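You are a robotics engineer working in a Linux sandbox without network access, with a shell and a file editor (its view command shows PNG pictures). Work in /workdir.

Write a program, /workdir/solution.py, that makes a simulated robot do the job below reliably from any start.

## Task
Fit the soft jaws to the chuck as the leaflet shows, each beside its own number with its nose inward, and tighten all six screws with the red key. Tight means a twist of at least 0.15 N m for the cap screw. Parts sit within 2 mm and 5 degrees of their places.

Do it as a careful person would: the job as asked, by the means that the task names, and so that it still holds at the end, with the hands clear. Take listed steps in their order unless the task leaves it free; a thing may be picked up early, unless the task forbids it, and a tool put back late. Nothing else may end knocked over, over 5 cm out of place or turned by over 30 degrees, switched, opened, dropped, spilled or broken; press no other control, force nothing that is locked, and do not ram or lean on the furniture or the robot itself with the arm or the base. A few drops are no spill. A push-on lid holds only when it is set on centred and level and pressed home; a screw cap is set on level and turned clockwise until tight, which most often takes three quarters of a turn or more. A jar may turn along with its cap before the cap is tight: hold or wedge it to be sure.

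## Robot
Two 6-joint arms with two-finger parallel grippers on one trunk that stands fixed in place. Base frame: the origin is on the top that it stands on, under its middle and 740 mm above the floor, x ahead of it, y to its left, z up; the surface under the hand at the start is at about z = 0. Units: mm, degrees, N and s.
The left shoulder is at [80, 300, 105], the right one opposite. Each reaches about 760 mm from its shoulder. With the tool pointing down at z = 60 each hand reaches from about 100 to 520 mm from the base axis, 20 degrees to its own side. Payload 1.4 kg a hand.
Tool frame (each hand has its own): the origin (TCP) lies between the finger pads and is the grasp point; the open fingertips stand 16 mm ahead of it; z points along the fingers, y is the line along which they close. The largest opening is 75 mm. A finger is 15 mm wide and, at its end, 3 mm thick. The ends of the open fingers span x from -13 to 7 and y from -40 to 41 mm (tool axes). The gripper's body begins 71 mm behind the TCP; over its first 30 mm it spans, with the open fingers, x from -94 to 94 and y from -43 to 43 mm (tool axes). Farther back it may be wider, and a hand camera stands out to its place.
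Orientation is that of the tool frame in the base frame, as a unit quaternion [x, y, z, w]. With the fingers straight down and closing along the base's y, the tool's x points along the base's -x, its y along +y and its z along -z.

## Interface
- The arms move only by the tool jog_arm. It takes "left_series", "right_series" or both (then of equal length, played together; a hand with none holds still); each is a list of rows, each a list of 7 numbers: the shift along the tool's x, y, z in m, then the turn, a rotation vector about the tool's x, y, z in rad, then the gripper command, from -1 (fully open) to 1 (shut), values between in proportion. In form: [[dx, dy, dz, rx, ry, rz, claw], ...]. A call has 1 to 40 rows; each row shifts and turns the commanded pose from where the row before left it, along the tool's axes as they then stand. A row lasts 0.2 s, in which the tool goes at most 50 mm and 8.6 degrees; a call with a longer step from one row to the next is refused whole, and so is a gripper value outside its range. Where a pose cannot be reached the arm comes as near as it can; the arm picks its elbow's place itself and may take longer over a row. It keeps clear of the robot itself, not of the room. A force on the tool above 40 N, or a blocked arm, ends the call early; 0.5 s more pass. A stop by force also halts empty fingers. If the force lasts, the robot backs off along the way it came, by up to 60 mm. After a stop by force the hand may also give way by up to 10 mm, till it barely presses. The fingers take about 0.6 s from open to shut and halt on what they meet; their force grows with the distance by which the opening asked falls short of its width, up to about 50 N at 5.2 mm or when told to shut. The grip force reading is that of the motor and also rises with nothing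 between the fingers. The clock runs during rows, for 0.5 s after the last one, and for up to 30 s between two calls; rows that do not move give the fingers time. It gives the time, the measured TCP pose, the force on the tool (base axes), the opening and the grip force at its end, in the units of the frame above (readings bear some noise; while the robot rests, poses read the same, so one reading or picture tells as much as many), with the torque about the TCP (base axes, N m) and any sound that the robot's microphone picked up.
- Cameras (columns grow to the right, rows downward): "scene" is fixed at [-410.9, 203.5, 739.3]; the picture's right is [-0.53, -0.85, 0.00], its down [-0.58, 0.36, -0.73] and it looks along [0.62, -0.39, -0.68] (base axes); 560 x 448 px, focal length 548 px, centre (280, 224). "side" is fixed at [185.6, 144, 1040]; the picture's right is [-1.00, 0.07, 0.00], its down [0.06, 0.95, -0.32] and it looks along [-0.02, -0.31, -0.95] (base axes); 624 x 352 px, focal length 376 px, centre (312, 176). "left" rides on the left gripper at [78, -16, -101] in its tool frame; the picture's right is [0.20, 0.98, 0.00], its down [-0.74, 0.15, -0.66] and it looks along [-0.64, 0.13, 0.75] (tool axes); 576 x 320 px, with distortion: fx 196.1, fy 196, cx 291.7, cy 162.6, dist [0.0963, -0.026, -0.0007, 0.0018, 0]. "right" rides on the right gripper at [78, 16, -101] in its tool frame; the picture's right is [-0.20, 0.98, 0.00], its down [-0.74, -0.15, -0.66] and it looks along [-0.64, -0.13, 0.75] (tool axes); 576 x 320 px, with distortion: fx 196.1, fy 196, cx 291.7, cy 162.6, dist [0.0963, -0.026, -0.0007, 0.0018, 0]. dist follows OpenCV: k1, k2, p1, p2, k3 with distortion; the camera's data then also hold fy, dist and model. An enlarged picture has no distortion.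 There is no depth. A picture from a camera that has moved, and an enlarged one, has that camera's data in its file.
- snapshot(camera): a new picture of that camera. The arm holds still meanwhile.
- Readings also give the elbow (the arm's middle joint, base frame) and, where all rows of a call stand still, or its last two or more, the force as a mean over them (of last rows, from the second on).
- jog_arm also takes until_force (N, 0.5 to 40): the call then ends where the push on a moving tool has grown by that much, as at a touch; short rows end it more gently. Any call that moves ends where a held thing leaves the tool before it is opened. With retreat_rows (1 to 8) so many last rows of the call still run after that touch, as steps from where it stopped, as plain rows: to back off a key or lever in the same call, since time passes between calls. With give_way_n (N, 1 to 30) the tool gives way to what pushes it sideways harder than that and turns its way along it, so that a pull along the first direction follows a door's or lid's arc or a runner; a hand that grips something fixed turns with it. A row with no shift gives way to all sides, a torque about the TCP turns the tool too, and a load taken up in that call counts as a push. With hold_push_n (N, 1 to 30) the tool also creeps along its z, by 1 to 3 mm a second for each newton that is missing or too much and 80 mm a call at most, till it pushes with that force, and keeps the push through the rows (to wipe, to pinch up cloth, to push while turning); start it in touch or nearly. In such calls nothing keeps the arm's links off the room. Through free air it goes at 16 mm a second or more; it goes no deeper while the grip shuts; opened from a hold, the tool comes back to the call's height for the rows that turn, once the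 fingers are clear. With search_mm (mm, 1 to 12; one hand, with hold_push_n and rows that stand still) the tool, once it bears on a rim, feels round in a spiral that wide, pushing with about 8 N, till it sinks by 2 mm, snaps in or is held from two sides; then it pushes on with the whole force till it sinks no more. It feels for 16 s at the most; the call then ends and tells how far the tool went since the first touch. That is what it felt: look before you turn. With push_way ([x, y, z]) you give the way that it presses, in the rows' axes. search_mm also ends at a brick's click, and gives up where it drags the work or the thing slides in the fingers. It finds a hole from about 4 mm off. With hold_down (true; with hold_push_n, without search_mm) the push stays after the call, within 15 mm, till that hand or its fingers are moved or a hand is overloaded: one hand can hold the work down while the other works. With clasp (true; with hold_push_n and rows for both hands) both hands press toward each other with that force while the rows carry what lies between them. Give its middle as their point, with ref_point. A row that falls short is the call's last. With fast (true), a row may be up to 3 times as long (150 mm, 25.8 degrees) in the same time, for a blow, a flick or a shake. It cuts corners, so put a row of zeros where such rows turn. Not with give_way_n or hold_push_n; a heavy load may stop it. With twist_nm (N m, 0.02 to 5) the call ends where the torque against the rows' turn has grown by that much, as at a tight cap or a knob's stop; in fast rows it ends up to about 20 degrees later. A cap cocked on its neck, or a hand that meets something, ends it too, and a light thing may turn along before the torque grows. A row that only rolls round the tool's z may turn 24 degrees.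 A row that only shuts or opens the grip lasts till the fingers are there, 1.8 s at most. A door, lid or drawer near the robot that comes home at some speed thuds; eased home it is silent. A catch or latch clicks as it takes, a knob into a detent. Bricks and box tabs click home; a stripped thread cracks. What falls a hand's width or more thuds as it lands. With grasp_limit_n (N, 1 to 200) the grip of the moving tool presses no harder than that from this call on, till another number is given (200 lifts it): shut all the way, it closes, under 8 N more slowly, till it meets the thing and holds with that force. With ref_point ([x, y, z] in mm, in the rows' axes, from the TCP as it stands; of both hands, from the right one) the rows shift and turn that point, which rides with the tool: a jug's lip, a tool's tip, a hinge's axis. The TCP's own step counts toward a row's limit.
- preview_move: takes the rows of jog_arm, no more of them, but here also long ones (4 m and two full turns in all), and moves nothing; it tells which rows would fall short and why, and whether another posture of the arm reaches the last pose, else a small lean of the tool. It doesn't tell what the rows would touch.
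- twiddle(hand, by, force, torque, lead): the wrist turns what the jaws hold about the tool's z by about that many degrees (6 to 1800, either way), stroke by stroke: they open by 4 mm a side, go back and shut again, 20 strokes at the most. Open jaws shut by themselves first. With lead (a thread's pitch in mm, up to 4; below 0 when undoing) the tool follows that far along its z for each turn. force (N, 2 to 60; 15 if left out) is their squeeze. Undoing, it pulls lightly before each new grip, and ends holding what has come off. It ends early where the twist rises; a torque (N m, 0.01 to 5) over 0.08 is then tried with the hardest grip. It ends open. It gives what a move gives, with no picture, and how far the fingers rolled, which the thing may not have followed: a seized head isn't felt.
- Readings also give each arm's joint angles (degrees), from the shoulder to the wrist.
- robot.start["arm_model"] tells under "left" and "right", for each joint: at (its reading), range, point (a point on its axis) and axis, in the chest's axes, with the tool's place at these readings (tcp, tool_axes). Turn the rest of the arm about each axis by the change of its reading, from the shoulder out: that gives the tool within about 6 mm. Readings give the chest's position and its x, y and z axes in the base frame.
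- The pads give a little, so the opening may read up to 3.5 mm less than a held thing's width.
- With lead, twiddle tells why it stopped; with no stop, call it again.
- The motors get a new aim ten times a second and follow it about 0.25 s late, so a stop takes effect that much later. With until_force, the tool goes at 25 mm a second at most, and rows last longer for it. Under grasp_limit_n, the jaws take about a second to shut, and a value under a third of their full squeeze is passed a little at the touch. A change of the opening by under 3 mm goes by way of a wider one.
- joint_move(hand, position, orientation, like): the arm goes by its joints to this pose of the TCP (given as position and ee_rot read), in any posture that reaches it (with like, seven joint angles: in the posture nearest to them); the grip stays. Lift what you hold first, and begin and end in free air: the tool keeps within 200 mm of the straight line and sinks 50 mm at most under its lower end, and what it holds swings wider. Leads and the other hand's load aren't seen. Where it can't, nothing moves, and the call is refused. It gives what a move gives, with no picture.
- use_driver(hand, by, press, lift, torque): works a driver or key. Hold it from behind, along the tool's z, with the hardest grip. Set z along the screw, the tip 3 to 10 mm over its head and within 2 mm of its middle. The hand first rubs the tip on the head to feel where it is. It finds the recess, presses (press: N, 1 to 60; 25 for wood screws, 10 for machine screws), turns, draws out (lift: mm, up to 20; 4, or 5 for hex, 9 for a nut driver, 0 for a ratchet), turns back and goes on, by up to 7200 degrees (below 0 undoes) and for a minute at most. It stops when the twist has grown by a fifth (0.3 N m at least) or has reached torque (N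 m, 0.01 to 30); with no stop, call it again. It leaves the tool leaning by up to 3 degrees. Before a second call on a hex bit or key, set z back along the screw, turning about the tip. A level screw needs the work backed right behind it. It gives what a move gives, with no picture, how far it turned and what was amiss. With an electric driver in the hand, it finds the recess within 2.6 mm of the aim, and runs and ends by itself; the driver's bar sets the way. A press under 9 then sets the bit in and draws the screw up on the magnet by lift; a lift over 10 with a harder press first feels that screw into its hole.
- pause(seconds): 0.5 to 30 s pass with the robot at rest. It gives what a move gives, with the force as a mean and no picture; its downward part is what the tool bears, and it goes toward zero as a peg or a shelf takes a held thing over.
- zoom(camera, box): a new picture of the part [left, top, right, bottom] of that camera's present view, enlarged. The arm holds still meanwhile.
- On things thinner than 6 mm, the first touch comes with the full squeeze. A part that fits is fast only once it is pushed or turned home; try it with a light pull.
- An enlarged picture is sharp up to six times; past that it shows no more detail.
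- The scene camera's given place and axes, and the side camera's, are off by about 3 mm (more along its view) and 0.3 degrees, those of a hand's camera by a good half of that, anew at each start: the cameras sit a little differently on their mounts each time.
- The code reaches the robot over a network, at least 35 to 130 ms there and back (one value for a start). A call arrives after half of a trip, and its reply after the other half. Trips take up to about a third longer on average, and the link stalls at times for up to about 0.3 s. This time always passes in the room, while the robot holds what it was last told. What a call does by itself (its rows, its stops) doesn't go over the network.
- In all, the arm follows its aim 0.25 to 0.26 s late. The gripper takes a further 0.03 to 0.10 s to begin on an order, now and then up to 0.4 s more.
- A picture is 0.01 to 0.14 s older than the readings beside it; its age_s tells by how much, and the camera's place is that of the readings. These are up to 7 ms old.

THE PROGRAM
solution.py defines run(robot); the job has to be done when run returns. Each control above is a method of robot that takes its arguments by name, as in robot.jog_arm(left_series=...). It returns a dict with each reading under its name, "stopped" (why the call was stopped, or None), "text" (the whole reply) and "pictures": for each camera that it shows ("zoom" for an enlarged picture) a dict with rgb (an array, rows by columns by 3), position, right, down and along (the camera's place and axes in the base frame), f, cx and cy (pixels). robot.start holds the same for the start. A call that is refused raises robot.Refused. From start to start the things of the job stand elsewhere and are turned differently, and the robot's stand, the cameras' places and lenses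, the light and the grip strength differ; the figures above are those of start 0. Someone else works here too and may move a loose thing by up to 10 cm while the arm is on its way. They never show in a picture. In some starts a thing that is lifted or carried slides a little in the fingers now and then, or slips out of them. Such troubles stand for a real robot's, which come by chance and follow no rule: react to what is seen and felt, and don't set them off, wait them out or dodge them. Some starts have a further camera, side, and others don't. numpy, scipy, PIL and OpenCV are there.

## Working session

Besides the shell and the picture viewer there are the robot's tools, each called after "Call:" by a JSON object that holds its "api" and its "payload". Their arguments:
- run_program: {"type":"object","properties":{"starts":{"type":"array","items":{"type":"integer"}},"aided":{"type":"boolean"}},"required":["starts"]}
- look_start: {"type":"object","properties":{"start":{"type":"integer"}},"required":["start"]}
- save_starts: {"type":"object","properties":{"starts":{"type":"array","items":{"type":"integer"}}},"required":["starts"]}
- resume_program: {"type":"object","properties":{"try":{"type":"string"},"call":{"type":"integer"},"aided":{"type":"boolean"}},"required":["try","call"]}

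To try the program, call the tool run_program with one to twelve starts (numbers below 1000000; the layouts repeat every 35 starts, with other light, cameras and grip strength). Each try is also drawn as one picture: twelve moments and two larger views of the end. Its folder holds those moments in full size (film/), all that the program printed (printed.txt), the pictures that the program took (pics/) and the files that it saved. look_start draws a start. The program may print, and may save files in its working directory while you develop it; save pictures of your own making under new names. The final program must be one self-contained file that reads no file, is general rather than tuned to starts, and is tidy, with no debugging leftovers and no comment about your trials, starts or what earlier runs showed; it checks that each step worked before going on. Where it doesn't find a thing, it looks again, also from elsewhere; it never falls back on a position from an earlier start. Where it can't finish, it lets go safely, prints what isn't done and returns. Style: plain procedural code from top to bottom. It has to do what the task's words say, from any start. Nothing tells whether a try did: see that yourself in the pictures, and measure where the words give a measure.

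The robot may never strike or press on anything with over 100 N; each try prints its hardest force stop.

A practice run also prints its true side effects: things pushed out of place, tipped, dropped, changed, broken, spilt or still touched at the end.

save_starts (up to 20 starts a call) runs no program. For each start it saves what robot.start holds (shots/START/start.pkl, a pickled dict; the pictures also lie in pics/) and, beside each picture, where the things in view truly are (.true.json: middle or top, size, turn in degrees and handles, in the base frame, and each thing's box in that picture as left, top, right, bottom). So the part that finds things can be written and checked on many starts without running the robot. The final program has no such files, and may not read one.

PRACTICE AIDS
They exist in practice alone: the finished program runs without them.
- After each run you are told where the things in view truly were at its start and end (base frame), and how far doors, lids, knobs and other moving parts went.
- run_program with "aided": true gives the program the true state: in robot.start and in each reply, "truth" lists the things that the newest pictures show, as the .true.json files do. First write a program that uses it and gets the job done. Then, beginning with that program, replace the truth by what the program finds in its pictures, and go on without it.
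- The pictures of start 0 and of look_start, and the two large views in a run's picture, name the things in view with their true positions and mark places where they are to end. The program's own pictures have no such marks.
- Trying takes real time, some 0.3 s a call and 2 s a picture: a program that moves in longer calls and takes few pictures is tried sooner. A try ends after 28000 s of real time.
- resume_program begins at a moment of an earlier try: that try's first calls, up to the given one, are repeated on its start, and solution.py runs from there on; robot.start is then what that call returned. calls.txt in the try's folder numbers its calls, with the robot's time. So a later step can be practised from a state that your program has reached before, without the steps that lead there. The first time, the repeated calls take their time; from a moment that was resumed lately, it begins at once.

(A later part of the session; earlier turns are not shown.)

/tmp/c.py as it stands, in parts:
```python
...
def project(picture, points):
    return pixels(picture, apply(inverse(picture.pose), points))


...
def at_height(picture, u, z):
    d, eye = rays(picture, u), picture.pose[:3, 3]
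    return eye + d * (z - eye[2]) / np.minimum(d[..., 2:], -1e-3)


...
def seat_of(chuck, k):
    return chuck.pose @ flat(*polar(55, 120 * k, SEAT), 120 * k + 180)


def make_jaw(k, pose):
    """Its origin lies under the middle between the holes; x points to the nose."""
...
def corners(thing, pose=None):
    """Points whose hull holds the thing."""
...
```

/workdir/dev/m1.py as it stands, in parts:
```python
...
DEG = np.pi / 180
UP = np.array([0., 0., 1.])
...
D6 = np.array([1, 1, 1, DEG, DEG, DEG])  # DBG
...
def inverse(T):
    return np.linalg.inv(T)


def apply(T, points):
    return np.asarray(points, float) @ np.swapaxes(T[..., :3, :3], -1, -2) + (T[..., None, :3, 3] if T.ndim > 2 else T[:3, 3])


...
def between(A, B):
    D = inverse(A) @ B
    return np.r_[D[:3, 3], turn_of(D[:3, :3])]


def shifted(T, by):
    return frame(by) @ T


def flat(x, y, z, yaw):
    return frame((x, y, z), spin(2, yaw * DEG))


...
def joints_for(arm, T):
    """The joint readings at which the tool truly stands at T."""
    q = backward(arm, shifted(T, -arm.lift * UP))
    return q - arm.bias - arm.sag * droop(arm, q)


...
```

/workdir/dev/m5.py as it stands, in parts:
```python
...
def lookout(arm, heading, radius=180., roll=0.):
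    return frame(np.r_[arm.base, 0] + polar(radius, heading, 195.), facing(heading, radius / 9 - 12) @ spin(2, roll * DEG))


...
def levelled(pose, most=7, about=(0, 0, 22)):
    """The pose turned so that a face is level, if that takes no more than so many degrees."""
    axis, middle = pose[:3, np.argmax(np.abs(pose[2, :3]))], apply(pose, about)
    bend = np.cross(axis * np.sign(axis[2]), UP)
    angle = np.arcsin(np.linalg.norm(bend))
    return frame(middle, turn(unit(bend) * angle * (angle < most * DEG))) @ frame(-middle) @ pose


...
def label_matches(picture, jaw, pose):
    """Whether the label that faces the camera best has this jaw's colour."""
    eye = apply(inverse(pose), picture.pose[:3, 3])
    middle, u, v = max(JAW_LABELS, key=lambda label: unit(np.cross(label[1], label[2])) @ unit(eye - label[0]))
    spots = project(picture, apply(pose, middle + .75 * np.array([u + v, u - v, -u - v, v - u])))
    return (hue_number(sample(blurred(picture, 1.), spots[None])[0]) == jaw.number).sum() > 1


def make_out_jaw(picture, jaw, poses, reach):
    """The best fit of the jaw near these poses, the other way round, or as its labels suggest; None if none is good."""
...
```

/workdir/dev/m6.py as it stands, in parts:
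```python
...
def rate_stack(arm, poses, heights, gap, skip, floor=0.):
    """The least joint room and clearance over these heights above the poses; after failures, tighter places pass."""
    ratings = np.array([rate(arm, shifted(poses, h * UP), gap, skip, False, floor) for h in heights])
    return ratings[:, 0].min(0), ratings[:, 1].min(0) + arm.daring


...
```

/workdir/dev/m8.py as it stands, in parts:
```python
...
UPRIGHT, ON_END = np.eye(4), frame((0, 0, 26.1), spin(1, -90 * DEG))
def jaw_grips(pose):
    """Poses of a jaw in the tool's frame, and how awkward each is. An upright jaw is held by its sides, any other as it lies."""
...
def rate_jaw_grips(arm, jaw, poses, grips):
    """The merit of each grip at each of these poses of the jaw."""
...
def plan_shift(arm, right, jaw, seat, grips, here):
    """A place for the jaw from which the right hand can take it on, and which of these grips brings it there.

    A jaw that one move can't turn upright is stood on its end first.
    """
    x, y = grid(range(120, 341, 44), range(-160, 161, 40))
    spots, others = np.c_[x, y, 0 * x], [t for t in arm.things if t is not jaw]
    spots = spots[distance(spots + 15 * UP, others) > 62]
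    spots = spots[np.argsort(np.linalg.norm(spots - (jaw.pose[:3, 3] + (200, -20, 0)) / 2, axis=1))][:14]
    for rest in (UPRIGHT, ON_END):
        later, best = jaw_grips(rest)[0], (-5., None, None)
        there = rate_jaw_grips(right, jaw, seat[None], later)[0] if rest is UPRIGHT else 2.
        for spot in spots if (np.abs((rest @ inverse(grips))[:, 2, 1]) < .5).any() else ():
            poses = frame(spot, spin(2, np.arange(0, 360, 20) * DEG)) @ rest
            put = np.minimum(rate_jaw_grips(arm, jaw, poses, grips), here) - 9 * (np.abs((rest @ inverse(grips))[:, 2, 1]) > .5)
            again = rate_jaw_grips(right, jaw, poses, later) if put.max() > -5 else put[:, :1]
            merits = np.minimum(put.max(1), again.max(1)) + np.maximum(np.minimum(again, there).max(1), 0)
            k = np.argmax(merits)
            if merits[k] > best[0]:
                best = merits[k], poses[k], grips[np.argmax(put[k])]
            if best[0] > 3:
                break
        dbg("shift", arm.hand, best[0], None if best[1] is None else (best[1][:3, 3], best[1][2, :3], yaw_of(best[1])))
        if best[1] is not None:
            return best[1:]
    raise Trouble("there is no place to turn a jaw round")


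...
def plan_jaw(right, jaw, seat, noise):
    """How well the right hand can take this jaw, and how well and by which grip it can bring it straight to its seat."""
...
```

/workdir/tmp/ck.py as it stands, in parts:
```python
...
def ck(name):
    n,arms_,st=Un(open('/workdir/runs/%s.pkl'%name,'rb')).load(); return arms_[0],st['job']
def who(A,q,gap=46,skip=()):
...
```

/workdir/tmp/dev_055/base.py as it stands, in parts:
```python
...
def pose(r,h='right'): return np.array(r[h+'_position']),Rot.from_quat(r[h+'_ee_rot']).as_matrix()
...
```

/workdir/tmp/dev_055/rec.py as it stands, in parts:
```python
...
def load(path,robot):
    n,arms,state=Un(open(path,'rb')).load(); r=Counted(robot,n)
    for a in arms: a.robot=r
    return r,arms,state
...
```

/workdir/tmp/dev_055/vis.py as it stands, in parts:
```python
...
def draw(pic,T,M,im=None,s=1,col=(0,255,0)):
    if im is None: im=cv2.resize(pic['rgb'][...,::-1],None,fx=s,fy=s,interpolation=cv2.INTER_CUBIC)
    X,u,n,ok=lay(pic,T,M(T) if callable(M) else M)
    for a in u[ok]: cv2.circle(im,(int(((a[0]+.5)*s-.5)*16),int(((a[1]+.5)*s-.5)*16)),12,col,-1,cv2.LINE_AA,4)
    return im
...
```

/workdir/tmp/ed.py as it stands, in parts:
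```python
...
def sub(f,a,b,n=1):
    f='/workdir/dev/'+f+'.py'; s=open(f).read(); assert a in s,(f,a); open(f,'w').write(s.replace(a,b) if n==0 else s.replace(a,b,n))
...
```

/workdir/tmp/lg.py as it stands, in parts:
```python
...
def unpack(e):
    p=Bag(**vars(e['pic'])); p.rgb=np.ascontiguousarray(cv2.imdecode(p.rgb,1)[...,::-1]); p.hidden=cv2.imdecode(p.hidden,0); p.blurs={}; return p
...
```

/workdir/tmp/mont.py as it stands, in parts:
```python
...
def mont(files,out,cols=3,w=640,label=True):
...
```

```bash
cd /workdir/dev; cat m9.py; cat ../tmp/ck.py ../tmp/g3.py ../tmp/ed.py
```

```text
from m8 import *

# ---------------------------------------------------------------- the screws

COUNTERBORE = 6.8


def screw_hold(angle, askew=0, shank=False):
    """The tool's pose in a screw's frame when the fingertips hold its head or shank, at this angle to its axis."""
    R = facing(0, angle) @ spin(2, askew * DEG)
    return frame([0, 0, 9 if shank else 31.5] - R @ [0, 0, 12.5 if shank else 11], R)


def plan_put(arm, hole, hold):
    """The best yaw at which to bring a screw so held into this hole: (merit, yaw)."""
    turns = np.arange(-150, 151, 10)
    yaws = bearing_of(arm, mouth_of(hole)) + turns
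    poses = frame(mouth_of(hole), spin(2, yaws * DEG)) @ hold
    across = np.abs(np.sin((yaws - yaw_of(hole.jaw.pose)) * DEG))
    merits = merit(*rate_stack(arm, poses, (18, -20), 20, [hole.jaw]), (12, 8)) - np.abs(turns) / 600 - across / 5
    return merits.max(), yaws[np.argmax(merits)]


def plan_pick(arm, screw, hole):
    """The best way to take this screw, for that hole if one is given: (merit, its pose turned to the hand, hold, opening)."""
    poses, best = screw.pose @ frame(R=spin(2, np.arange(0, 360, 7.5) * DEG)), (-5., None, None, None)
    for_hole = grid((False,), (10, 20, 0, 30, 40, 50, 60, 70, -15, -30, -40, -50, -60), (0,))
    anyhow = grid((False, True), (-50, 45, 25, 5, -30, 90, 100, 75, 115, 60, 130, -90, -105, -75, -120), (0, 20, -20, 38, -38))
    for shank, angle, askew in zip(*(for_hole if hole else anyhow)):
        hold = screw_hold(angle, askew, shank)
        awkward = abs(angle - 10) / 100 if hole else abs(askew) / 70 + .7 * (abs(angle) > 50) + .3 * shank
        put = -9 if 2 - awkward < best[0] or shank and abs(abs(angle) - 95) > 30 else plan_put(arm, hole, hold)[0] if hole else 2
        for gap in np.array([30, 22]) - 7 * shank if put - awkward > best[0] else ():
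            tools = poses @ hold
            aside = np.abs(joints_for(arm, tools)[:, 5]) / DEG / 500 + 2 * np.abs(tools[:, 2, 1]) + (30 - gap) / 60
            merits = np.minimum(merit(*rate_stack(arm, tools, (0, 40), gap, [screw], -8), (10, 8)) - aside, put) - awkward
            if merits.max() > best[0]:
                best = merits.max(), poses[np.argmax(merits)], hold, gap
    return best


def inspect_screw(arm, screw, hover):
    """Look at a screw from a side from which most of it shows, and from the hover pose; make out anew how it rests."""
    point, pictures = middle_of(screw), []
    sides = frame(point, spin(2, np.array([50, -50, 35, -35, 20, -20]) * arm.dice.choice((-1, 1)) * DEG)) @ frame(15 * UP - point) @ hover
    spare, free = rate(arm, sides)
    others, q = viewpoints(arm, point, (15, 0, 75), range(-105, 106, 15), (0, 15, 30, 45), (-25, 0, 25), 10)
    sides = np.vstack([sides[(spare > 1) & (free > 10)], others[np.argsort(span(q, joints_for(arm, hover)) + arm.dice.uniform(0, 30, len(q)))]])
    axis = apply(screw.pose, np.linspace(screw.sunk + 5, SCREW - 3, 3)[:, None] * UP)[:, None]
    lines = axis + np.linspace(.04, 1, 40)[:, None] * ((sides @ arm.mount)[:, None, None, :3, 3] - axis)
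    shown = (distance(lines, [t for t in arm.things if t is not screw]).min(-1) > 2).sum(-1)
    dbg("   views", shown[:9], shown.max(initial=0))
    for T in list(sides[np.argsort(-shown, kind="stable")[:1]]) + [hover]:
        travel(arm, T)
        pictures.append(screw_view(arm, point, 30))
    seen = make_out_screw(arm, pictures, point, 16, [screw]) or make_out_screw(arm, pictures[:1], point, 16, [screw])
    if not seen or distance(middle_of(seen), [s for s in of_kind(arm, "screw") if s is not screw]) < 2:
        lose(arm, screw, "isn't where it was seen")
    vars(screw).update(vars(seen))


def take_screw(arm, screw, hole):
    for _ in range(3):
        merit_of_it, pose, hold, gap = plan_pick(arm, screw, hole)
        if pose is None:
            lose(arm, screw, "is out of reach")
        dbg("pick", round(merit_of_it, 2), pose[:3, 3], joints_for(arm, pose @ hold) / DEG, "angle", round(np.arcsin(hold[0, 2]) / DEG), gap)
        set_gap(arm, 44)
        inspect_screw(arm, screw, shifted(pose @ hold, 45 * UP))
        bend = np.cross(pose[:3, 2], screw.pose[:3, 2])
        if np.linalg.norm(bend) < 14 * DEG and pose[:3, 2] @ screw.pose[:3, 2] > 0:
            pose = frame(screw.pose[:3, 3], turn(bend) @ pose[:3, :3])
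            if merit(*rate_stack(arm, (pose @ hold)[None], (0, 20), gap - 4, [screw], -10))[0] > 0:
                break
    else:
        raise Trouble("a screw can't be gripped")
    T = pose @ hold
    set_gap(arm, gap)
    glide(arm, shifted(T, 16 * UP))
    settle(arm, shifted(T, 16 * UP), (0, 0, 11), 1.)
    glide(arm, T, 3)
    dbg("at grasp", between(T, true_pose(arm)) / D6)
    close_on(arm, screw, pose, (9.3, 14.5) if hole else (4, 16.5))
    arm.grip = inverse(frame(hold[:3, 3] + (inverse(pose) @ true_pose(arm) - hold)[:3, 3] * [1, 0, 1], hold[:3, :3]))
    glide(arm, shifted(T, 45 * UP))
    vars(screw).update(vars(make_screw(pose)))
    check_load(arm)


def peck_in(arm, floor, yaw):
    """Set the tip on the floor of the counterbore, each time where the hole is likeliest to be, till it goes in."""
    ray = unit(tip_of(arm) - (true_pose(arm) @ arm.mount)[:3, 3])
    errors = arm.dice.normal(0, .7, (1500, 3)) + arm.dice.normal(0, 1.3, (1500, 1)) * ray
    near = np.linalg.norm(errors[:300, None, :2] - errors[:, :2], axis=2) < 1
    belief, drift = np.ones(len(errors)), np.zeros(3)
    for k in range(9):
        guess = floor - np.r_[errors[np.argmax(near @ belief), :2], belief @ errors[:, 2] / belief.sum()]
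        spot = guess - drift
        steer(arm, straight(arm, spot[2] + 3.5, yaw))
        settle(arm, flat(*spot + 3.5 * UP, yaw) @ inverse(arm.grip), arm.grip[:3, 3], .6, 2)
        above = tip_of(arm)  # DBG
        steer(arm, [station(spot + z * UP, yaw, push) for z, push in ((2, 0), (.5, 1), (0, 4), (0, 7), (0, 7))])
        tip = tip_of(arm)
        dbg("   peck", k, *[spin(2, -yaw * DEG) @ (p - floor) for p in (guess, above, tip)])
        if goes_on_down(arm, spot[2], yaw):
            return True
        miss = tip + errors - floor
        belief *= (np.exp(-(miss[:, 2] / 1.2) ** 2 / (k + 1)) + .02) * np.where(np.hypot(miss[:, 0], miss[:, 1]) < 1, .2, 1)
        drift += .4 * np.clip(tip - guess, -1, 1) * [1, 1, 0]
    return False


def hole_is_empty(arm, hole):
    """Whether a picture from here shows the hole without a screw's head; None if it doesn't tell."""
    picture, on_jaw = sight(arm, hole.jaw, 7, of_kind(arm, "screw"))
    head = make_screw(on_jaw.pose @ frame((hole.x, 0, 31.3 + PROUD - SCREW)), SCREW - PROUD)
    found = locate(prepare(picture, arm.mount), head, [head.pose], 1, (.5, .5, 2, 1, 1, 1), False)
    dbg("   in hole", round(on_jaw.share, 2), on_jaw.count, between(hole.jaw.pose, on_jaw.pose) / D6, round(found.share, 2), found.count, (inverse(on_jaw.pose) @ found.pose)[:3, 3], darkness(picture, head))
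    if on_jaw.share > .7 and on_jaw.count > 35:
        return bool(found.share < .5 or darkness(picture, head) > .55)


def check_hole(arm, hole):
    """See that the screw is in its hole; where that is in doubt, look from elsewhere."""
    verdicts = []
    for _ in vantages(arm, mouth_of(hole)):
        verdicts.append(hole_is_empty(arm, hole))
        if False in verdicts:
            return
    if True in verdicts:
        screw, hole.screw = hole.screw, None
        lose(arm, screw, "isn't in its hole")


def put_screw(arm, hole):
    """Feel the held screw into its hole, let it drop home and see that it is there."""
    screw, jaw = arm.held, hole.jaw
    worth, yaw = plan_put(arm, hole, inverse(arm.grip))
    travel(arm, flat(*mouth_of(hole) + 18 * UP, yaw) @ inverse(arm.grip))
    check_load(arm)
    screw.pose = held_pose(arm)
    found = sight(arm, jaw, 6, of_kind(arm, "screw"))[1]
    dbg("jaw", round(worth, 2), round(found.share, 2), found.count, between(jaw.pose, found.pose) / D6, "yaw", round(wrap(yaw - yaw_of(jaw.pose))))
    mouth = apply(found.pose, (hole.x, 0, 30)) if found.share > .6 and found.count > 40 else mouth_of(hole)
    steer(arm, [station(mouth + z * UP, yaw) for z in (13, 8, 4)])
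    settle(arm, flat(*mouth + 4 * UP, yaw) @ inverse(arm.grip), arm.grip[:3, 3])
    if not peck_in(arm, mouth - COUNTERBORE * UP, yaw):
        steer(arm, straight(arm, mouth[2] + 18, yaw))
        raise Trouble("a screw doesn't find its hole")
    steer(arm, straight(arm, mouth[2] - 19, yaw))
    dbg("   release", spin(2, -yaw * DEG) @ (tip_of(arm) - mouth))
    let_go(arm, 21)
    vars(screw).update(vars(make_screw(frame(mouth_of(hole) + (PROUD - SCREW) * UP), SCREW - PROUD)))
    screw.placed, hole.screw = True, screw
    glide(arm, shifted(aimed_pose(arm), 20 * UP))
    set_gap(arm, 44)
    check_hole(arm, hole)


def lay_screw(arm):
    """Put the held screw down in the open: standing if it is held from above, else lying with its head toward the robot."""
    spots = np.r_[arm.base, 0] + polar(*grid(range(305, 441, 45), range(-25, 46, 7)))
    spots = spots[np.argsort(np.linalg.norm(spots - tip_of(arm), axis=1) / 12 - distance(spots, [t for t in arm.things if t is not arm.held]))][:10]
    way = inverse(arm.grip)[:3, 2]
    turned, lying = spin(2, -np.arctan2(way[1], way[0])), way[2] > -.6
    rest = frame(6 * UP, spin(1, 86 * DEG) @ turned) @ frame(-17.5 * UP) if lying else frame(R=turned)
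    k, yaw = grid(range(len(spots)), range(-180, 180, 15))
    tools = frame(spots[k.astype(int)], spin(2, (bearing_of(arm, spots.T)[k.astype(int)] + yaw) * DEG)) @ rest @ inverse(arm.grip)
    merits = merit(*rate_stack(arm, tools, (0, 40), 24, [], -8)) + lying * np.minimum(np.abs(yaw), 165) / 50 - k / 12
    dbg("lay screw", merits.max(), yaw[np.argmax(merits)], tools[np.argmax(merits)][:3, 3])
    if merits.max() < -4:
        raise Trouble("there is no place to put a screw down")
    T = tools[np.argmax(merits)]
    if not lying:
        return set_down(arm, T @ arm.grip)
    travel(arm, shifted(T, 40 * UP))
    glide(arm, shifted(T, 10 * UP))
    glide(arm, T, 2.5)
    let_go(arm, 24)
    glide(arm, shifted(T, 40 * UP))


def find_screws(arm, chuck):
    """Look for the missing screws where one was last seen, then all about."""
    if "screw" not in arm.hints or not survey(arm, arm.hints.pop("screw"), 200, spot_screws, 4):
        survey(arm, np.mean([t.pose[:3, 3] for t in of_kind(arm, "chuck", "block")], 0), 430, spot_screws, 12)


def set_a_screw(arm, chuck, holes):
    """Bring one screw a step nearer to the first of these holes that it can be brought to."""
    if not arm.held:
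        if len(of_kind(arm, "screw")) < 6:
            find_screws(arm, chuck)
        loose = [screw for screw in of_kind(arm, "screw") if not screw.placed]
        if not loose:
            raise Trouble("a screw isn't found")
        for purpose in holes + [None]:
            merits = [plan_pick(arm, screw, purpose)[0] + arm.dice.uniform(0, .2) for screw in loose]
            if max(merits) > -4:
                break
        take_screw(arm, loose[np.argmax(merits)], purpose)
        holes = [purpose] + holes if purpose else []
    arm.held.tries += 1
    for hole in holes if arm.held.tries < 4 else ():
        if plan_put(arm, hole, inverse(arm.grip))[0] > -5:
            return put_screw(arm, hole)
    lay_screw(arm)


def list_holes(arm, jaws):
    """The six holes, first those that take a screw from the fewest sides."""
    holes = [Bag(jaw=jaw, x=x, screw=None, turned=0., tight=False, tries=0) for jaw in jaws for x in (HOLE, -HOLE)]
    return sorted(holes, key=lambda hole: sum(plan_put(arm, hole, screw_hold(angle))[0] for angle in (-60, -50, -40, 60)))
from lg import *
from rec import *
def ck(name):
    n,arms_,st=Un(open('/workdir/runs/%s.pkl'%name,'rb')).load(); return arms_[0],st['job']
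def who(A,q,gap=46,skip=()):
    out={}; all_=list(A.things)
    for t in all_:
        if any(t is s for s in skip): continue
        out[t.kind+str(len(out))]=round(float(min(distance(apply(true_pose(A,q),hand_beads(A,gap)[:,:3]),[t])-hand_beads(A,gap)[:,3]).min() if 0 else (distance(apply(true_pose(A,q),hand_beads(A,gap)[:,:3]),[t])-hand_beads(A,gap)[:,3]).min()))
    o=arm_as_thing(A.other)
    for k,s in enumerate(o.solids): out['other%d'%k]=round(float((distance(apply(true_pose(A,q),hand_beads(A,gap)[:,:3]),[Bag(pose=o.pose,solids=[s])])-hand_beads(A,gap)[:,3]).min()))
    return {k:v for k,v in out.items() if v<60}
from ck import *
import pickle,time
P=pickle.load(open('jawpics.pkl','rb'))
rng=np.random.default_rng(0)
good=[e for e in P if e['share']>.62]; rest=[e for e in P if e['share']<=.62]
t0=time.time(); res=[]
for e in good+rest[::int(sys.argv[1])]:
    p=unpack(e); j=make_jaw(e['k'],np.eye(4)); f=make_out_jaw(p,j)
    res.append((e,f and Bag(pose=f.pose,share=f.share,count=f.count)))
    if e['share']>.62: print(e['run'],e['call'],e['k'],'%.2f'%e['share'],f and ('%.2f %d'%(f.share,f.count),between(e['pose'],f.pose)/D6))
print(time.time()-t0,len(res))
pickle.dump([(P.index(e) if 0 else [i for i,x in enumerate(P) if x is e][0],f) for e,f in res],open('jawres.pkl','wb'))
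for e,f in res:
    if e['share']<=.62 and f and f.share>.5: print('  ',e['run'],e['call'],e['k'],'%.2f'%e['share'],'%.2f %d'%(f.share,f.count),apply(f.pose,(0,0,15)),f.pose[2,:3])
import re
def sub(f,a,b,n=1):
    f='/workdir/dev/'+f+'.py'; s=open(f).read(); assert a in s,(f,a); open(f,'w').write(s.replace(a,b) if n==0 else s.replace(a,b,n))
def swap(f,name,new):
    f='/workdir/dev/'+f+'.py'; s=open(f).read(); m=re.search(r'^def %s\(.*?(?=^def |^# ---|\Z)'%name,s,re.S|re.M); assert m,name
    open(f,'w').write((s[:m.start()]+(new.strip('\n')+'\n\n\n' if new else '')+s[m.end():]).rstrip('\n')+'\n')
```

```bash
cd /workdir/tmp; cat lg.py; cat > g5.py <<'E'
from ck import *
import pickle,time
P=pickle.load(open('jawpics.pkl','rb'))
print(len(P), P[0].keys())
good=[e for e in P if e['share']>.62]; rest=[e for e in P if e['share']<=.62]
t0=time.time(); n=0
for e in good+rest[::int(sys.argv[1])]:
    p=unpack(e); j=make_jaw(e['k'],np.eye(4)); 
    f=make_out_jaw(p,j,[flat(*e['prior'][:2,3],0,y) for y in range(0,360,12)],26); n+=1
    if e['share']>.62 or f: print(e['run'],e['call'],e['k'],'%.2f'%e['share'],f and ('%.2f %d'%(f.share,f.count),between(e['pose'],f.pose)/D6 if e['share']>.62 else (apply(f.pose,(0,0,15)),f.pose[2,:3])))
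print(time.time()-t0,n)
E
timeout 560 python g5.py 4
```

```text
from fake import *
import sys
from rec import Un
def logs(run):
    out=[]
    with open('/workdir/runs/'+run+'/log.pkl','rb') as f:
        while True:
            try: out.append(Un(f).load())
            except EOFError: return out
def unpack(e):
    p=Bag(**vars(e['pic'])); p.rgb=np.ascontiguousarray(cv2.imdecode(p.rgb,1)[...,::-1]); p.hidden=cv2.imdecode(p.hidden,0); p.blurs={}; return p
def show(sel,cols=3):
    mont([draw(unpack(e),[(e['pose'],e['outline'])] if e['outline'] is not None else [],text='%d %s %.2f'%(e['call'],e['tag'],e.get('share',0)),gamma=.75) for e in sel],'/workdir/tmp/a.jpg',cols,min(576,1750//cols))
if __name__=='__main__':
    # usage: lg.py RUN "cond on c (call), t (tag), s (share)" cols
    sel=[e for e in logs(sys.argv[1]) if eval(sys.argv[2],dict(c=e['call'],t=e['tag'],s=e.get('share',0)))]
    print(len(sel)); show(sel[:20],int(sys.argv[3]) if len(sys.argv)>3 else 3)
1690 dict_keys(['run', 'call', 'k', 'point', 'pic', 'pose', 'share'])Traceback (most recent call last):
  File "/workdir/tmp/g5.py", line 9, in <module>
    f=make_out_jaw(p,j,[flat(*e['prior'][:2,3],0,y) for y in range(0,360,12)],26); n+=1
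                              ~^^^^^^^^^
KeyError: 'prior'
```

```bash
cd /workdir/tmp; sed -i "s/e\['prior'\]\[:2,3\]/e['point'][:2]/" g5.py; python - <<'E'
import pickle
P=pickle.load(open('/workdir/tmp/jawpics.pkl','rb')) if 0 else None
E
sed -i 's/for e in good+rest/for e in good[::3]+rest/' g5.py; timeout 560 python g5.py 12
```

```text
1690 dict_keys(['run', 'call', 'k', 'point', 'pic', 'pose', 'share'])
053_start38 50 1 1.00 ('0.67 53', array([ 2.41, -0.66,  0.61, -0.62, -2.06, -1.36]))
053_start38 84 0 0.89 ('0.89 108', array([-0.07,  0.03, -0.09,  0.03,  0.1 ,  0.02]))
053_start48 68 1 0.94 ('0.94 137', array([ 0.02, -0.  , -0.02,  0.01, -0.  ,  0.01]))
053_start50 86 1 0.92 ('0.93 107', array([-0.82, -0.57, -0.87, -0.15,  0.3 , -0.22]))
053_start54 61 2 0.91 ('0.91 111', array([-0.08, -0.39, -0.22, -0.23,  0.15, -0.23]))
053_start54 870 2 0.68 ('0.98 85', array([  0.97, -32.18,  21.59, -80.47,  -2.17,   0.24]))
053_start55 91 0 0.91 ('0.90 110', array([-0.08, -0.04,  0.01, -0.1 ,  0.18, -0.13]))
053_start57 49 0 0.93 None
053_start64 81 0 0.88 ('0.89 106', array([-0.02, -0.02,  0.04, -0.02,  0.01,  0.01]))
053_start68 52 0 0.95 ('0.95 89', array([ 0.01, -0.  ,  0.01, -0.  , -0.01, -0.01]))
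053_start70 42 1 0.96 ('0.96 117', array([-0.07,  0.61, -0.36,  0.28,  0.09,  0.18]))
053_start81 57 0 0.85 ('0.87 106', array([-1.53,  0.52, -1.09,  0.02,  0.28,  0.19]))
053_start91 47 0 0.90 ('0.90 91', array([-0.51, -0.37, -0.53, -0.17,  0.31, -0.24]))
053_start91 144 1 0.93 ('0.93 113', array([ 0.01,  0.  , -0.01,  0.01, -0.01,  0.01]))
042_start38 83 0 0.87 ('0.88 107', array([-0.01,  0.01,  0.01,  0.03,  0.01, -0.  ]))
042_start70 80 0 0.91 ('0.91 111', array([-0.41,  0.24, -0.4 ,  0.09,  0.12,  0.11]))
042_start78 109 1 0.88 ('0.88 129', array([-0.02,  0.  ,  0.02, -0.03,  0.  , -0.01]))
042_start91 104 1 0.95 ('0.95 116', array([-0.02,  0.41, -0.27,  0.15,  0.08,  0.2 ]))
042_start106 59 1 0.98 ('0.98 110', array([-0.34,  0.36, -0.46,  0.11,  0.19,  0.2 ]))
042_start132 99 0 0.87 ('0.95 86', array([-0.93, -0.01, -0.48, -0.02,  0.07,  0.04]))
053_start54 271 2 0.25 ('0.97 116', (array([305.79,  85.66,   6.69]), array([ 0.04, -1.  ,  0.01])))
053_start54 338 2 0.28 ('0.79 48', (array([298.56,  84.51,   6.38]), array([ 0.02, -1.  ,  0.  ])))
053_start54 410 2 0.36 ('0.80 49', (array([299.75,  85.25,   7.74]), array([ 0.02, -1.  ,  0.  ])))
053_start54 433 2 0.26 ('0.98 109', (array([308.14,  84.38,   7.43]), array([ 0.04, -1.  ,  0.01])))
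053_start54 459 2 0.26 ('0.71 56', (array([299.3 ,  83.26,   8.91]), array([-0.01, -1.  ,  0.02])))
053_start54 503 2 0.31 ('0.97 118', (array([304.86,  87.15,   6.67]), array([ 0.04, -1.  ,  0.01])))
053_start54 593 2 0.38 ('0.92 96', (array([282.16,  84.43,   3.46]), array([ 0.02, -1.  ,  0.04])))
053_start54 639 2 0.27 ('0.82 50', (array([299.13,  79.9 ,  11.15]), array([ 0.01, -1.  , -0.02])))
053_start54 716 2 0.36 ('0.84 127', (array([298.21,  79.73,  14.81]), array([ 0.01, -1.  ,  0.01])))
053_start54 816 2 0.28 ('0.93 57', (array([300.37,  78.25,  13.78]), array([ 0.01, -1.  , -0.01])))
053_start54 840 2 0.28 ('0.83 78', (array([298.69,  78.79,  11.62]), array([ 0.01, -1.  ,  0.  ])))
053_start54 860 2 0.28 ('0.87 53', (array([299.14,  79.83,  11.61]), array([ 0.01, -1.  , -0.02])))
053_start54 937 2 0.33 ('0.96 117', (array([298.09,  85.87,   4.46]), array([ 0.04, -1.  ,  0.02])))
053_start54 1045 2 0.29 ('0.94 118', (array([290.33,  88.57,   3.63]), array([ 0.04, -1.  ,  0.03])))
053_start57 349 2 0.32 ('0.94 115', (array([ 456.23, -268.27,   77.81]), array([ 0.01, -0.  ,  1.  ])))
053_start91 329 1 0.36 ('0.90 77', (array([ 233.45, -135.53,   14.76]), array([ 0.01,  0.01, -1.  ])))
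053_start91 555 1 0.45 ('0.80 61', (array([ 233.42, -136.21,   15.57]), array([ 0.01, -0.  , -1.  ])))
053_start91 702 1 0.29 ('0.85 73', (array([ 233.53, -135.95,   14.76]), array([ 0.01, -0.  , -1.  ])))
053_start91 824 1 0.42 ('0.78 64', (array([ 234.77, -136.35,   13.34]), array([ 0.01, -0.06, -1.  ])))
053_start91 900 1 0.43 ('0.90 70', (array([ 233.17, -136.07,   15.55]), array([ 0.01,  0.  , -1.  ])))
053_start91 1022 1 0.37 ('0.89 71', (array([ 234.61, -136.12,   13.14]), array([-0.  ,  0.01, -1.  ])))
38.6768479347229 156
```

```bash
cd /workdir/tmp; rm -f dbg.txt; cat > g6.py <<'E'
from ck import *
import pickle,time
P=pickle.load(open('jawpics.pkl','rb'))
good=[e for e in P if e['share']>.62]
ims=[]; bad=0
for e in good:
    p=unpack(e); j=make_jaw(e['k'],np.eye(4)); 
    f=make_out_jaw(p,j,[flat(*e['point'][:2],0,y) for y in range(0,360,12)],26)
    if not f or f.share<e['share']-.1 or np.abs(between(e['pose'],f.pose)/D6).max()>3:
        print(e['run'],e['call'],e['k'],'%.2f'%e['share'],e['point'],e['pose'][:3,3],f and (f.share,f.count,between(e['pose'],f.pose)/D6), label_matches(p,j,e['pose'])); print(open('dbg.txt').read().split('\n')[-2])
        ims.append(draw(p,[(e['pose'],j.outline)],text='%s %d'%(e['run'],e['call']),gamma=.75))
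print(len(good))
mont(ims[:9],'/workdir/tmp/a.jpg',3,576)
E
timeout 560 python g6.py
```

```text
053_start38 50 1 1.00 [285.99 115.22  22.  ] [274.05 103.38   3.59] (0.6708860759493671, 53, array([ 2.41, -0.66,  0.61, -0.62, -2.06, -1.36])) True
      jaw fits 1 [(0.67, 53), (0.18, 18), (0.54, 56), (0.53, 28), (0.67, 22), (0.23, 21), (0.27, 25)] [273.39 100.98   4.23] [ 0.04 -0.03  1.  ] -91
053_start50 74 2 0.71 [268.56   6.44  22.  ] [295.82  23.01  -3.69] (0.910958904109589, 133, array([   1.94,    3.2 ,    2.56,    0.3 ,   -0.17, -179.59])) True
      jaw fits 2 [(0.67, 85), (0.14, 17), (0.91, 133), (0.91, 133), (0.77, 97), (0.91, 133), (0.39, 57)] [294.73  19.42  -1.14] [-0.01  0.01  1.  ] 15
053_start54 656 2 0.63 [275.31  90.06  22.  ] [292.91  84.16 -22.4 ] (0.957983193277311, 114, array([  4.39, -29.51,  26.92, -83.91, -12.17,   0.41])) True
      jaw fits 2 [(0.62, 76), (0.26, 30), (0.57, 65), (0.96, 114), (0.85, 96), (0.55, 43), (0.58, 43)] [320.62  85.63   6.65] [ 0.04 -1.    0.01] 87
053_start54 805 2 0.64 [276.27  88.24  22.  ] [291.    83.11 -20.86] (0.9829059829059829, 115, array([  4.31, -30.98,  25.3 , -83.92, -11.25,   0.5 ])) True
      jaw fits 2 [(0.66, 80), (0.28, 32), (0.58, 65), (0.98, 115), (0.85, 96), (0.53, 41), (0.51, 38)] [320.25  83.86   6.75] [ 0.04 -1.    0.01] 87
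053_start54 870 2 0.68 [271.17  84.78  22.  ] [290.11  84.57 -20.53] (0.9770114942528736, 85, array([  0.97, -32.18,  21.59, -80.47,  -2.17,   0.24])) True
      jaw fits 2 [(0.68, 74), (0.36, 33), (0.61, 67), (0.98, 85), (0.84, 75), (0.45, 24), (0.44, 27)] [318.52  82.51   5.77] [ 0.03 -1.    0.01] 86
053_start55 40 1 0.72 [229.4  129.51  22.  ] [227.03 157.46  -3.53] None True
      jaw fits 1 [(0.73, 19), (0.0, 0), (0.36, 8)] [227.06 157.33  -3.51] [ 0.03 -0.    1.  ] -5
053_start57 49 0 0.93 [212.78 -42.08  22.  ] [205.5  -50.64  -1.05] None True
      jaw fits 0 [(0.93, 39), (0.18, 14), (0.7, 37)] [205.52 -50.64  -1.06] [ 0.   -0.03  1.  ] -61
58
```

View /workdir/tmp/a.jpg

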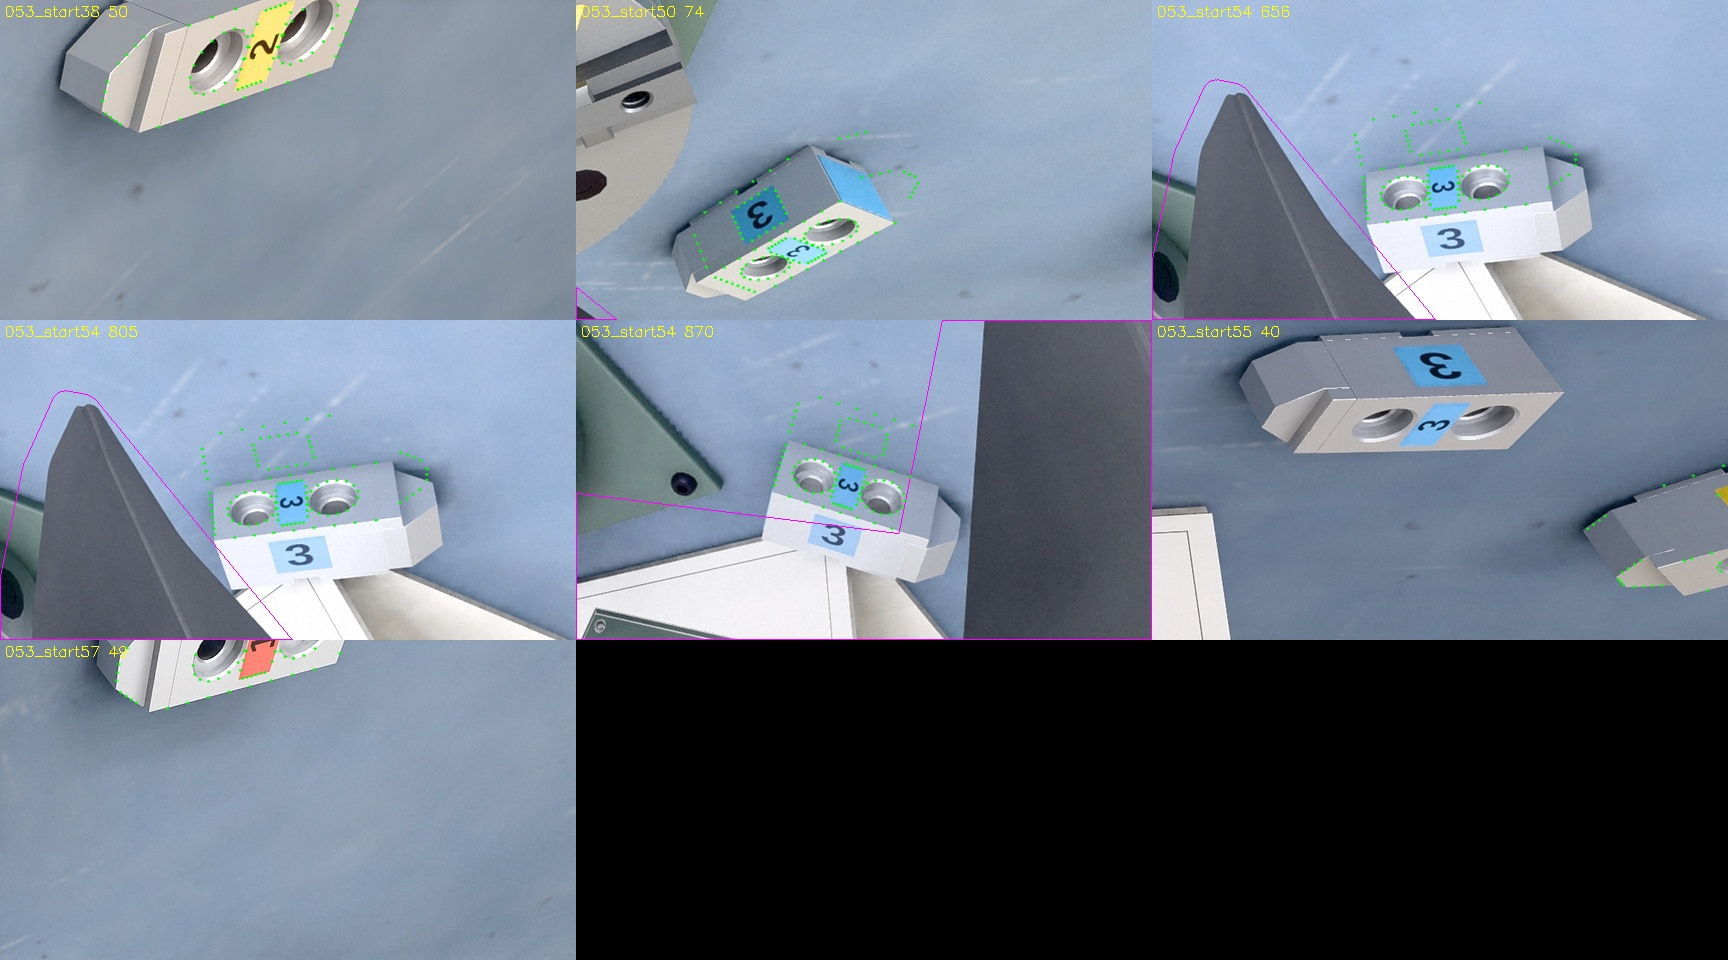

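```bash
cd /workdir/tmp; rm -f dbg.txt; cat > g7.py <<'E'
from ck import *
import pickle,time
P=pickle.load(open('jawpics.pkl','rb'))
for run,call,s in (('053_start91',329,'s3'),('053_start54',716,'s3'),('053_start57',349,'s3')):
    A,job=ck(run+'/'+s); A.daring=A.other.daring=0; A.floor=60
    print(run,[(t.kind,getattr(t,'number',None),getattr(t,'placed',None),t.pose[:3,3].round()) for t in A.things if t.kind in('jaw','chuck','leaflet','block','key')], A.held, A.hints)
    e=[e for e in P if e['run']==run and e['call']==call][0]
    p=unpack(e); j=make_jaw(e['k'],np.eye(4)); f=make_out_jaw(p,j,[flat(*e['point'][:2],0,y) for y in range(0,360,12)],26)
    j.pose=levelled(f.pose); middle, low = apply(j.pose, 20 * UP), corners(j)[:, 2].min()
    j.pose = shifted(j.pose, at_height(p, project(p, middle), middle[2] - low * (low < 20)) - middle)
    print(j.pose.round(2)); A.things[:]=[t for t in A.things if not(t.kind=='jaw' and t.number==j.number)]+[j]
    seat=seat_of(job.chuck,j.number)
    for step in range(4):
        t0=time.time()
        plan=plan_jaw(A,j,seat,0); print('pick',plan.pick,'direct',plan.direct,round(time.time()-t0,1))
        if plan.direct>-5: break
        grips,awk=jaw_grips(j.pose); here=rate_jaw_grips(A,j,j.pose[None],grips)[0]-awk
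        if here.max()<-5: print('unreachable',len(grips)); break
        pose,grip=plan_shift(A,A,j,seat,grips[here>-5],here[here>-5])
        print(' to',pose[:3,3],pose[2,:3],'q pick',joints_for(A,j.pose@inverse(grip))/DEG,'q put',joints_for(A,pose@inverse(grip))/DEG,'tool in jaw',inverse(grip)[:3,3],inverse(grip)[:3,2],inverse(grip)[:3,1],round(time.time()-t0,1))
        j.pose=pose
E
timeout 560 python g7.py; cat dbg.txt
```

```text
053_start91 [('chuck', None, None, array([ 237., -351.,   56.])), ('leaflet', None, None, array([ 527., -374.,    0.])), ('jaw', 0, True, array([ 292., -351.,   62.])), ('jaw', 2, False, array([ 252., -186.,    0.])), ('block', None, None, array([ 231., -574.,    0.])), ('key', None, None, array([ 291., -727.,   10.]))] None {'jaw': array([ 275.39, -233.47,   91.67])}
[[  -0.99    0.1    -0.    233.39]
 [   0.1     0.99    0.   -135.65]
 [   0.      0.     -1.     30.  ]
 [   0.      0.      0.      1.  ]]
pick 1.7798463103924698 direct -9.0 0.0
 to [208.  -80.   26.1] [1. 0. 0.] q pick [ 81.63 -11.14 149.09  38.74  29.47 -93.2 ] q put [ 80.98  -9.29 140.31  32.    58.31  72.07] tool in jaw [26.5  -0.    8.94] [-0.5   0.    0.87] [-0. -1.  0.] 0.6
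pick 1.9999999999999998 direct -9.0 0.0
 to [208.  -40.   26.1] [1. 0. 0.] q pick [ 58.31  11.01 111.7   55.32  -0.52 -32.02] q put [ 52.74   3.05 120.77  54.25  -0.52 102.42] tool in jaw [11. -0. 15.] [-1.  0.  0.] [-0. -0. -1.] 0.7
pick 2.0 direct -9.0 0.0
 to [208. -40.   0.] [0. 0. 1.] q pick [ 77.13 -31.24 160.7   -4.99  31.01  20.41] q put [ 84.4   30.24 100.39  65.23  23.86 -51.99] tool in jaw [26.5   0.   21.06] [-0.5   0.   -0.87] [-0.  1. -0.] 0.4
pick 2.0 direct 1.5174849826154755 0.0
053_start54 [('chuck', None, None, array([ 318., -110.,   56.])), ('leaflet', None, None, array([531., -11.,   0.])), ('jaw', 0, True, array([357., -72.,  62.])), ('jaw', 1, True, array([265., -96.,  62.])), ('key', None, None, array([ 612., -334.,   10.])), ('block', None, None, array([ 467., -272.,    0.]))] None {'jaw': array([ 326.84, -107.56,  104.16])}
[[  0.01  -0.    -1.   313.9 ]
 [  1.     0.     0.01  81.24]
 [  0.    -1.     0.    13.  ]
 [  0.     0.     0.     1.  ]]
pick -9.000000000000627 direct -9.000000000000627 0.0
unreachable 78
053_start57 [('chuck', None, None, array([ 442., -214.,   56.])), ('leaflet', None, None, array([661.,   8.,   0.])), ('jaw', 2, False, array([ 456., -271.,   63.])), ('block', None, None, array([ 592., -369.,    0.])), ('key', None, None, array([ 736., -435.,   10.])), ('jaw', 0, True, array([ 481., -175.,   62.]))] None {}
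[[  -0.25   -0.97    0.    456.25]
 [   0.97   -0.25   -0.   -268.37]
 [   0.     -0.      1.     62.8 ]
 [   0.      0.      0.      1.  ]]
pick 0.4697891770038085 direct 0.4697891770038085 0.0
      jaw fits 1 [(0.4, 49), (0.25, 31), (0.35, 43), (0.9, 77), (0.73, 60), (0.37, 45), (0.33, 40)] [ 233.55 -135.63   29.76] [ 0.01  0.01 -1.  ] 174
jaw merits 1 1.78 -9.0
shift right -5.0 None
shift right 3.7430127018917974 (array([208. , -80. ,  26.1]), array([1., 0., 0.]), np.float64(180.0))
jaw merits 1 2.0 -9.0
shift right -5.0 None
shift right 4.0 (array([208. , -40. ,  26.1]), array([1., 0., 0.]), np.float64(40.0))
jaw merits 1 2.0 -9.0
shift right 3.175403209167632 (array([208., -40.,   0.]), array([0., 0., 1.]), np.float64(140.0))
jaw merits 1 2.0 1.52
      jaw fits 2 [(0.36, 53), (0.21, 30), (0.39, 47), (0.84, 127), (0.83, 126), (0.75, 99), (0.65, 65)] [313.21  79.59  14.67] [ 0.01 -1.    0.01] 89
jaw merits 2 -9.0 -9.0
      jaw fits 2 [(0.33, 30), (0.15, 22), (0.3, 35), (0.94, 115), (0.93, 114), (0.67, 98), (0.67, 98)] [ 456.21 -268.05   62.81] [ 0.01 -0.    1.  ] 105
jaw merits 2 0.47 0.47
```

```bash
cd /workdir/tmp; python - <<'E'
from ed import *
sub('m8',"there = rate_jaw_grips(right, jaw, seat[None], later)[0] if rest is UPRIGHT else 2.","there = rate_jaw_grips(right, jaw, seat[None], later)[0] if rest is UPRIGHT else np.where(later[:, 2, 2] < -.45, 2, -9)")
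E
cat >> g7.py <<'E'
    if run=='053_start54':
        for arm in (A,A.other):
            grips,awk=jaw_grips(j.pose); tools=j.pose@inverse(grips)
            if arm is A.other: A.q=joints_for(A,lookout(A,-100,230))
            sp,fr=rate_stack(arm,tools,(0,22,45),46,[j],-20)
            o=np.argsort(-np.minimum(sp,fr))[:6]
            for k in o: print(arm.hand,round(sp[k]),round(fr[k]),tools[k][:3,2],tools[k][:3,1],who(arm,joints_for(arm,tools[k]),46,[j]))
E
rm dbg.txt; timeout 560 python g7.py | grep -v "^ *\[" ; python f1.py 2>/dev/null | head -0; grep -n "leaflet" /workdir/runs/053_start54/dbg.txt | head -3
```

```text
053_start91 [('chuck', None, None, array([ 237., -351.,   56.])), ('leaflet', None, None, array([ 527., -374.,    0.])), ('jaw', 0, True, array([ 292., -351.,   62.])), ('jaw', 2, False, array([ 252., -186.,    0.])), ('block', None, None, array([ 231., -574.,    0.])), ('key', None, None, array([ 291., -727.,   10.]))] None {'jaw': array([ 275.39, -233.47,   91.67])}
pick 1.7798463103924698 direct -9.0 0.0
 to [208.  -80.   26.1] [1. 0. 0.] q pick [ 67.26 -17.47 145.66  36.38  37.47  68.09] q put [ 87.72  16.53 125.41  55.83  46.37 -63.9 ] tool in jaw [27.5   0.    9.64] [-0.64  0.    0.77] [0. 1. 0.] 0.4
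pick 2.0 direct -9.0 0.0
 to [208.  -40.   26.1] [1. 0. 0.] q pick [ 62.29   0.37 123.54  54.16  -0.52 -98.03] q put [ 55.75  11.89 110.63  55.51  -0.52  55.43] tool in jaw [11.  0. 15.] [-1.  0.  0.] [-0.  1.  0.] 0.6
pick 2.0 direct -9.0 0.0
 to [208.   0.   0.] [0. 0. 1.] q pick [ 96.16  11.36 131.16  42.71  49.12 -80.8 ] q put [ 80.93  21.28 105.01  60.67  38.64 103.83] tool in jaw [27.5  -0.   20.36] [-0.64  0.   -0.77] [-0. -1. -0.] 2.3
pick 2.0 direct 1.5174849826154755 0.0
053_start54 [('chuck', None, None, array([ 318., -110.,   56.])), ('leaflet', None, None, array([531., -11.,   0.])), ('jaw', 0, True, array([357., -72.,  62.])), ('jaw', 1, True, array([265., -96.,  62.])), ('key', None, None, array([ 612., -334.,   10.])), ('block', None, None, array([ 467., -272.,    0.]))] None {'jaw': array([ 326.84, -107.56,  104.16])}
pick -9.000000000000627 direct -9.000000000000627 0.0
unreachable 78
right 46 -17 [ 0.    0.5  -0.87] [-1.    0.01  0.  ] {'chuck1': -12, 'leaflet2': -17, 'jaw4': 36, 'jaw5': 18}
right 31 -18 [ 0.    0.34 -0.94] [-1.    0.01  0.  ] {'chuck1': 10, 'leaflet2': -18, 'jaw4': 44, 'jaw5': 29}
right 45 -18 [ 0.    0.5  -0.87] [-1.    0.01  0.  ] {'chuck1': -12, 'leaflet2': -18, 'jaw4': 43, 'jaw5': 28}
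right 12 -18 [ 0.    0.17 -0.98] [-1.    0.01  0.  ] {'chuck1': 35, 'leaflet2': -18, 'jaw5': 55}
right 30 -19 [ 0.    0.34 -0.94] [-1.    0.01  0.  ] {'chuck1': 12, 'leaflet2': -19, 'jaw4': 51, 'jaw5': 39}
right 44 -19 [ 0.    0.5  -0.87] [-1.    0.01  0.  ] {'chuck1': -8, 'leaflet2': -19, 'jaw4': 50, 'jaw5': 37}
left 4 -8 [-0.   -0.34 -0.94] [-1.    0.01  0.  ] {'leaflet2': -8}
left 8 -8 [-0.   -0.5  -0.87] [-1.    0.01  0.  ] {'leaflet2': -8}
left 11 -9 [-0.01 -0.64 -0.77] [-1.    0.01  0.  ] {'leaflet2': -9}
left 14 -11 [-0.01 -0.77 -0.64] [-1.    0.01  0.  ] {'leaflet2': -9}
left 23 -11 [-0.01 -0.87 -0.5 ] [ 1.   -0.01 -0.  ] {'leaflet2': -11}
left 24 -14 [-0.01 -0.87 -0.5 ] [ 1.   -0.01 -0.  ] {'leaflet2': -14}
053_start57 [('chuck', None, None, array([ 442., -214.,   56.])), ('leaflet', None, None, array([661.,   8.,   0.])), ('jaw', 2, False, array([ 456., -271.,   63.])), ('block', None, None, array([ 592., -369.,    0.])), ('key', None, None, array([ 736., -435.,   10.])), ('jaw', 0, True, array([ 481., -175.,   62.]))] None {}
pick 0.4697891770038085 direct 0.4697891770038085 0.0
1:leaflet [532.35 -12.35] -47.26484525022697
12:leaflet [531.21 -10.72] -47.132854088924155
```

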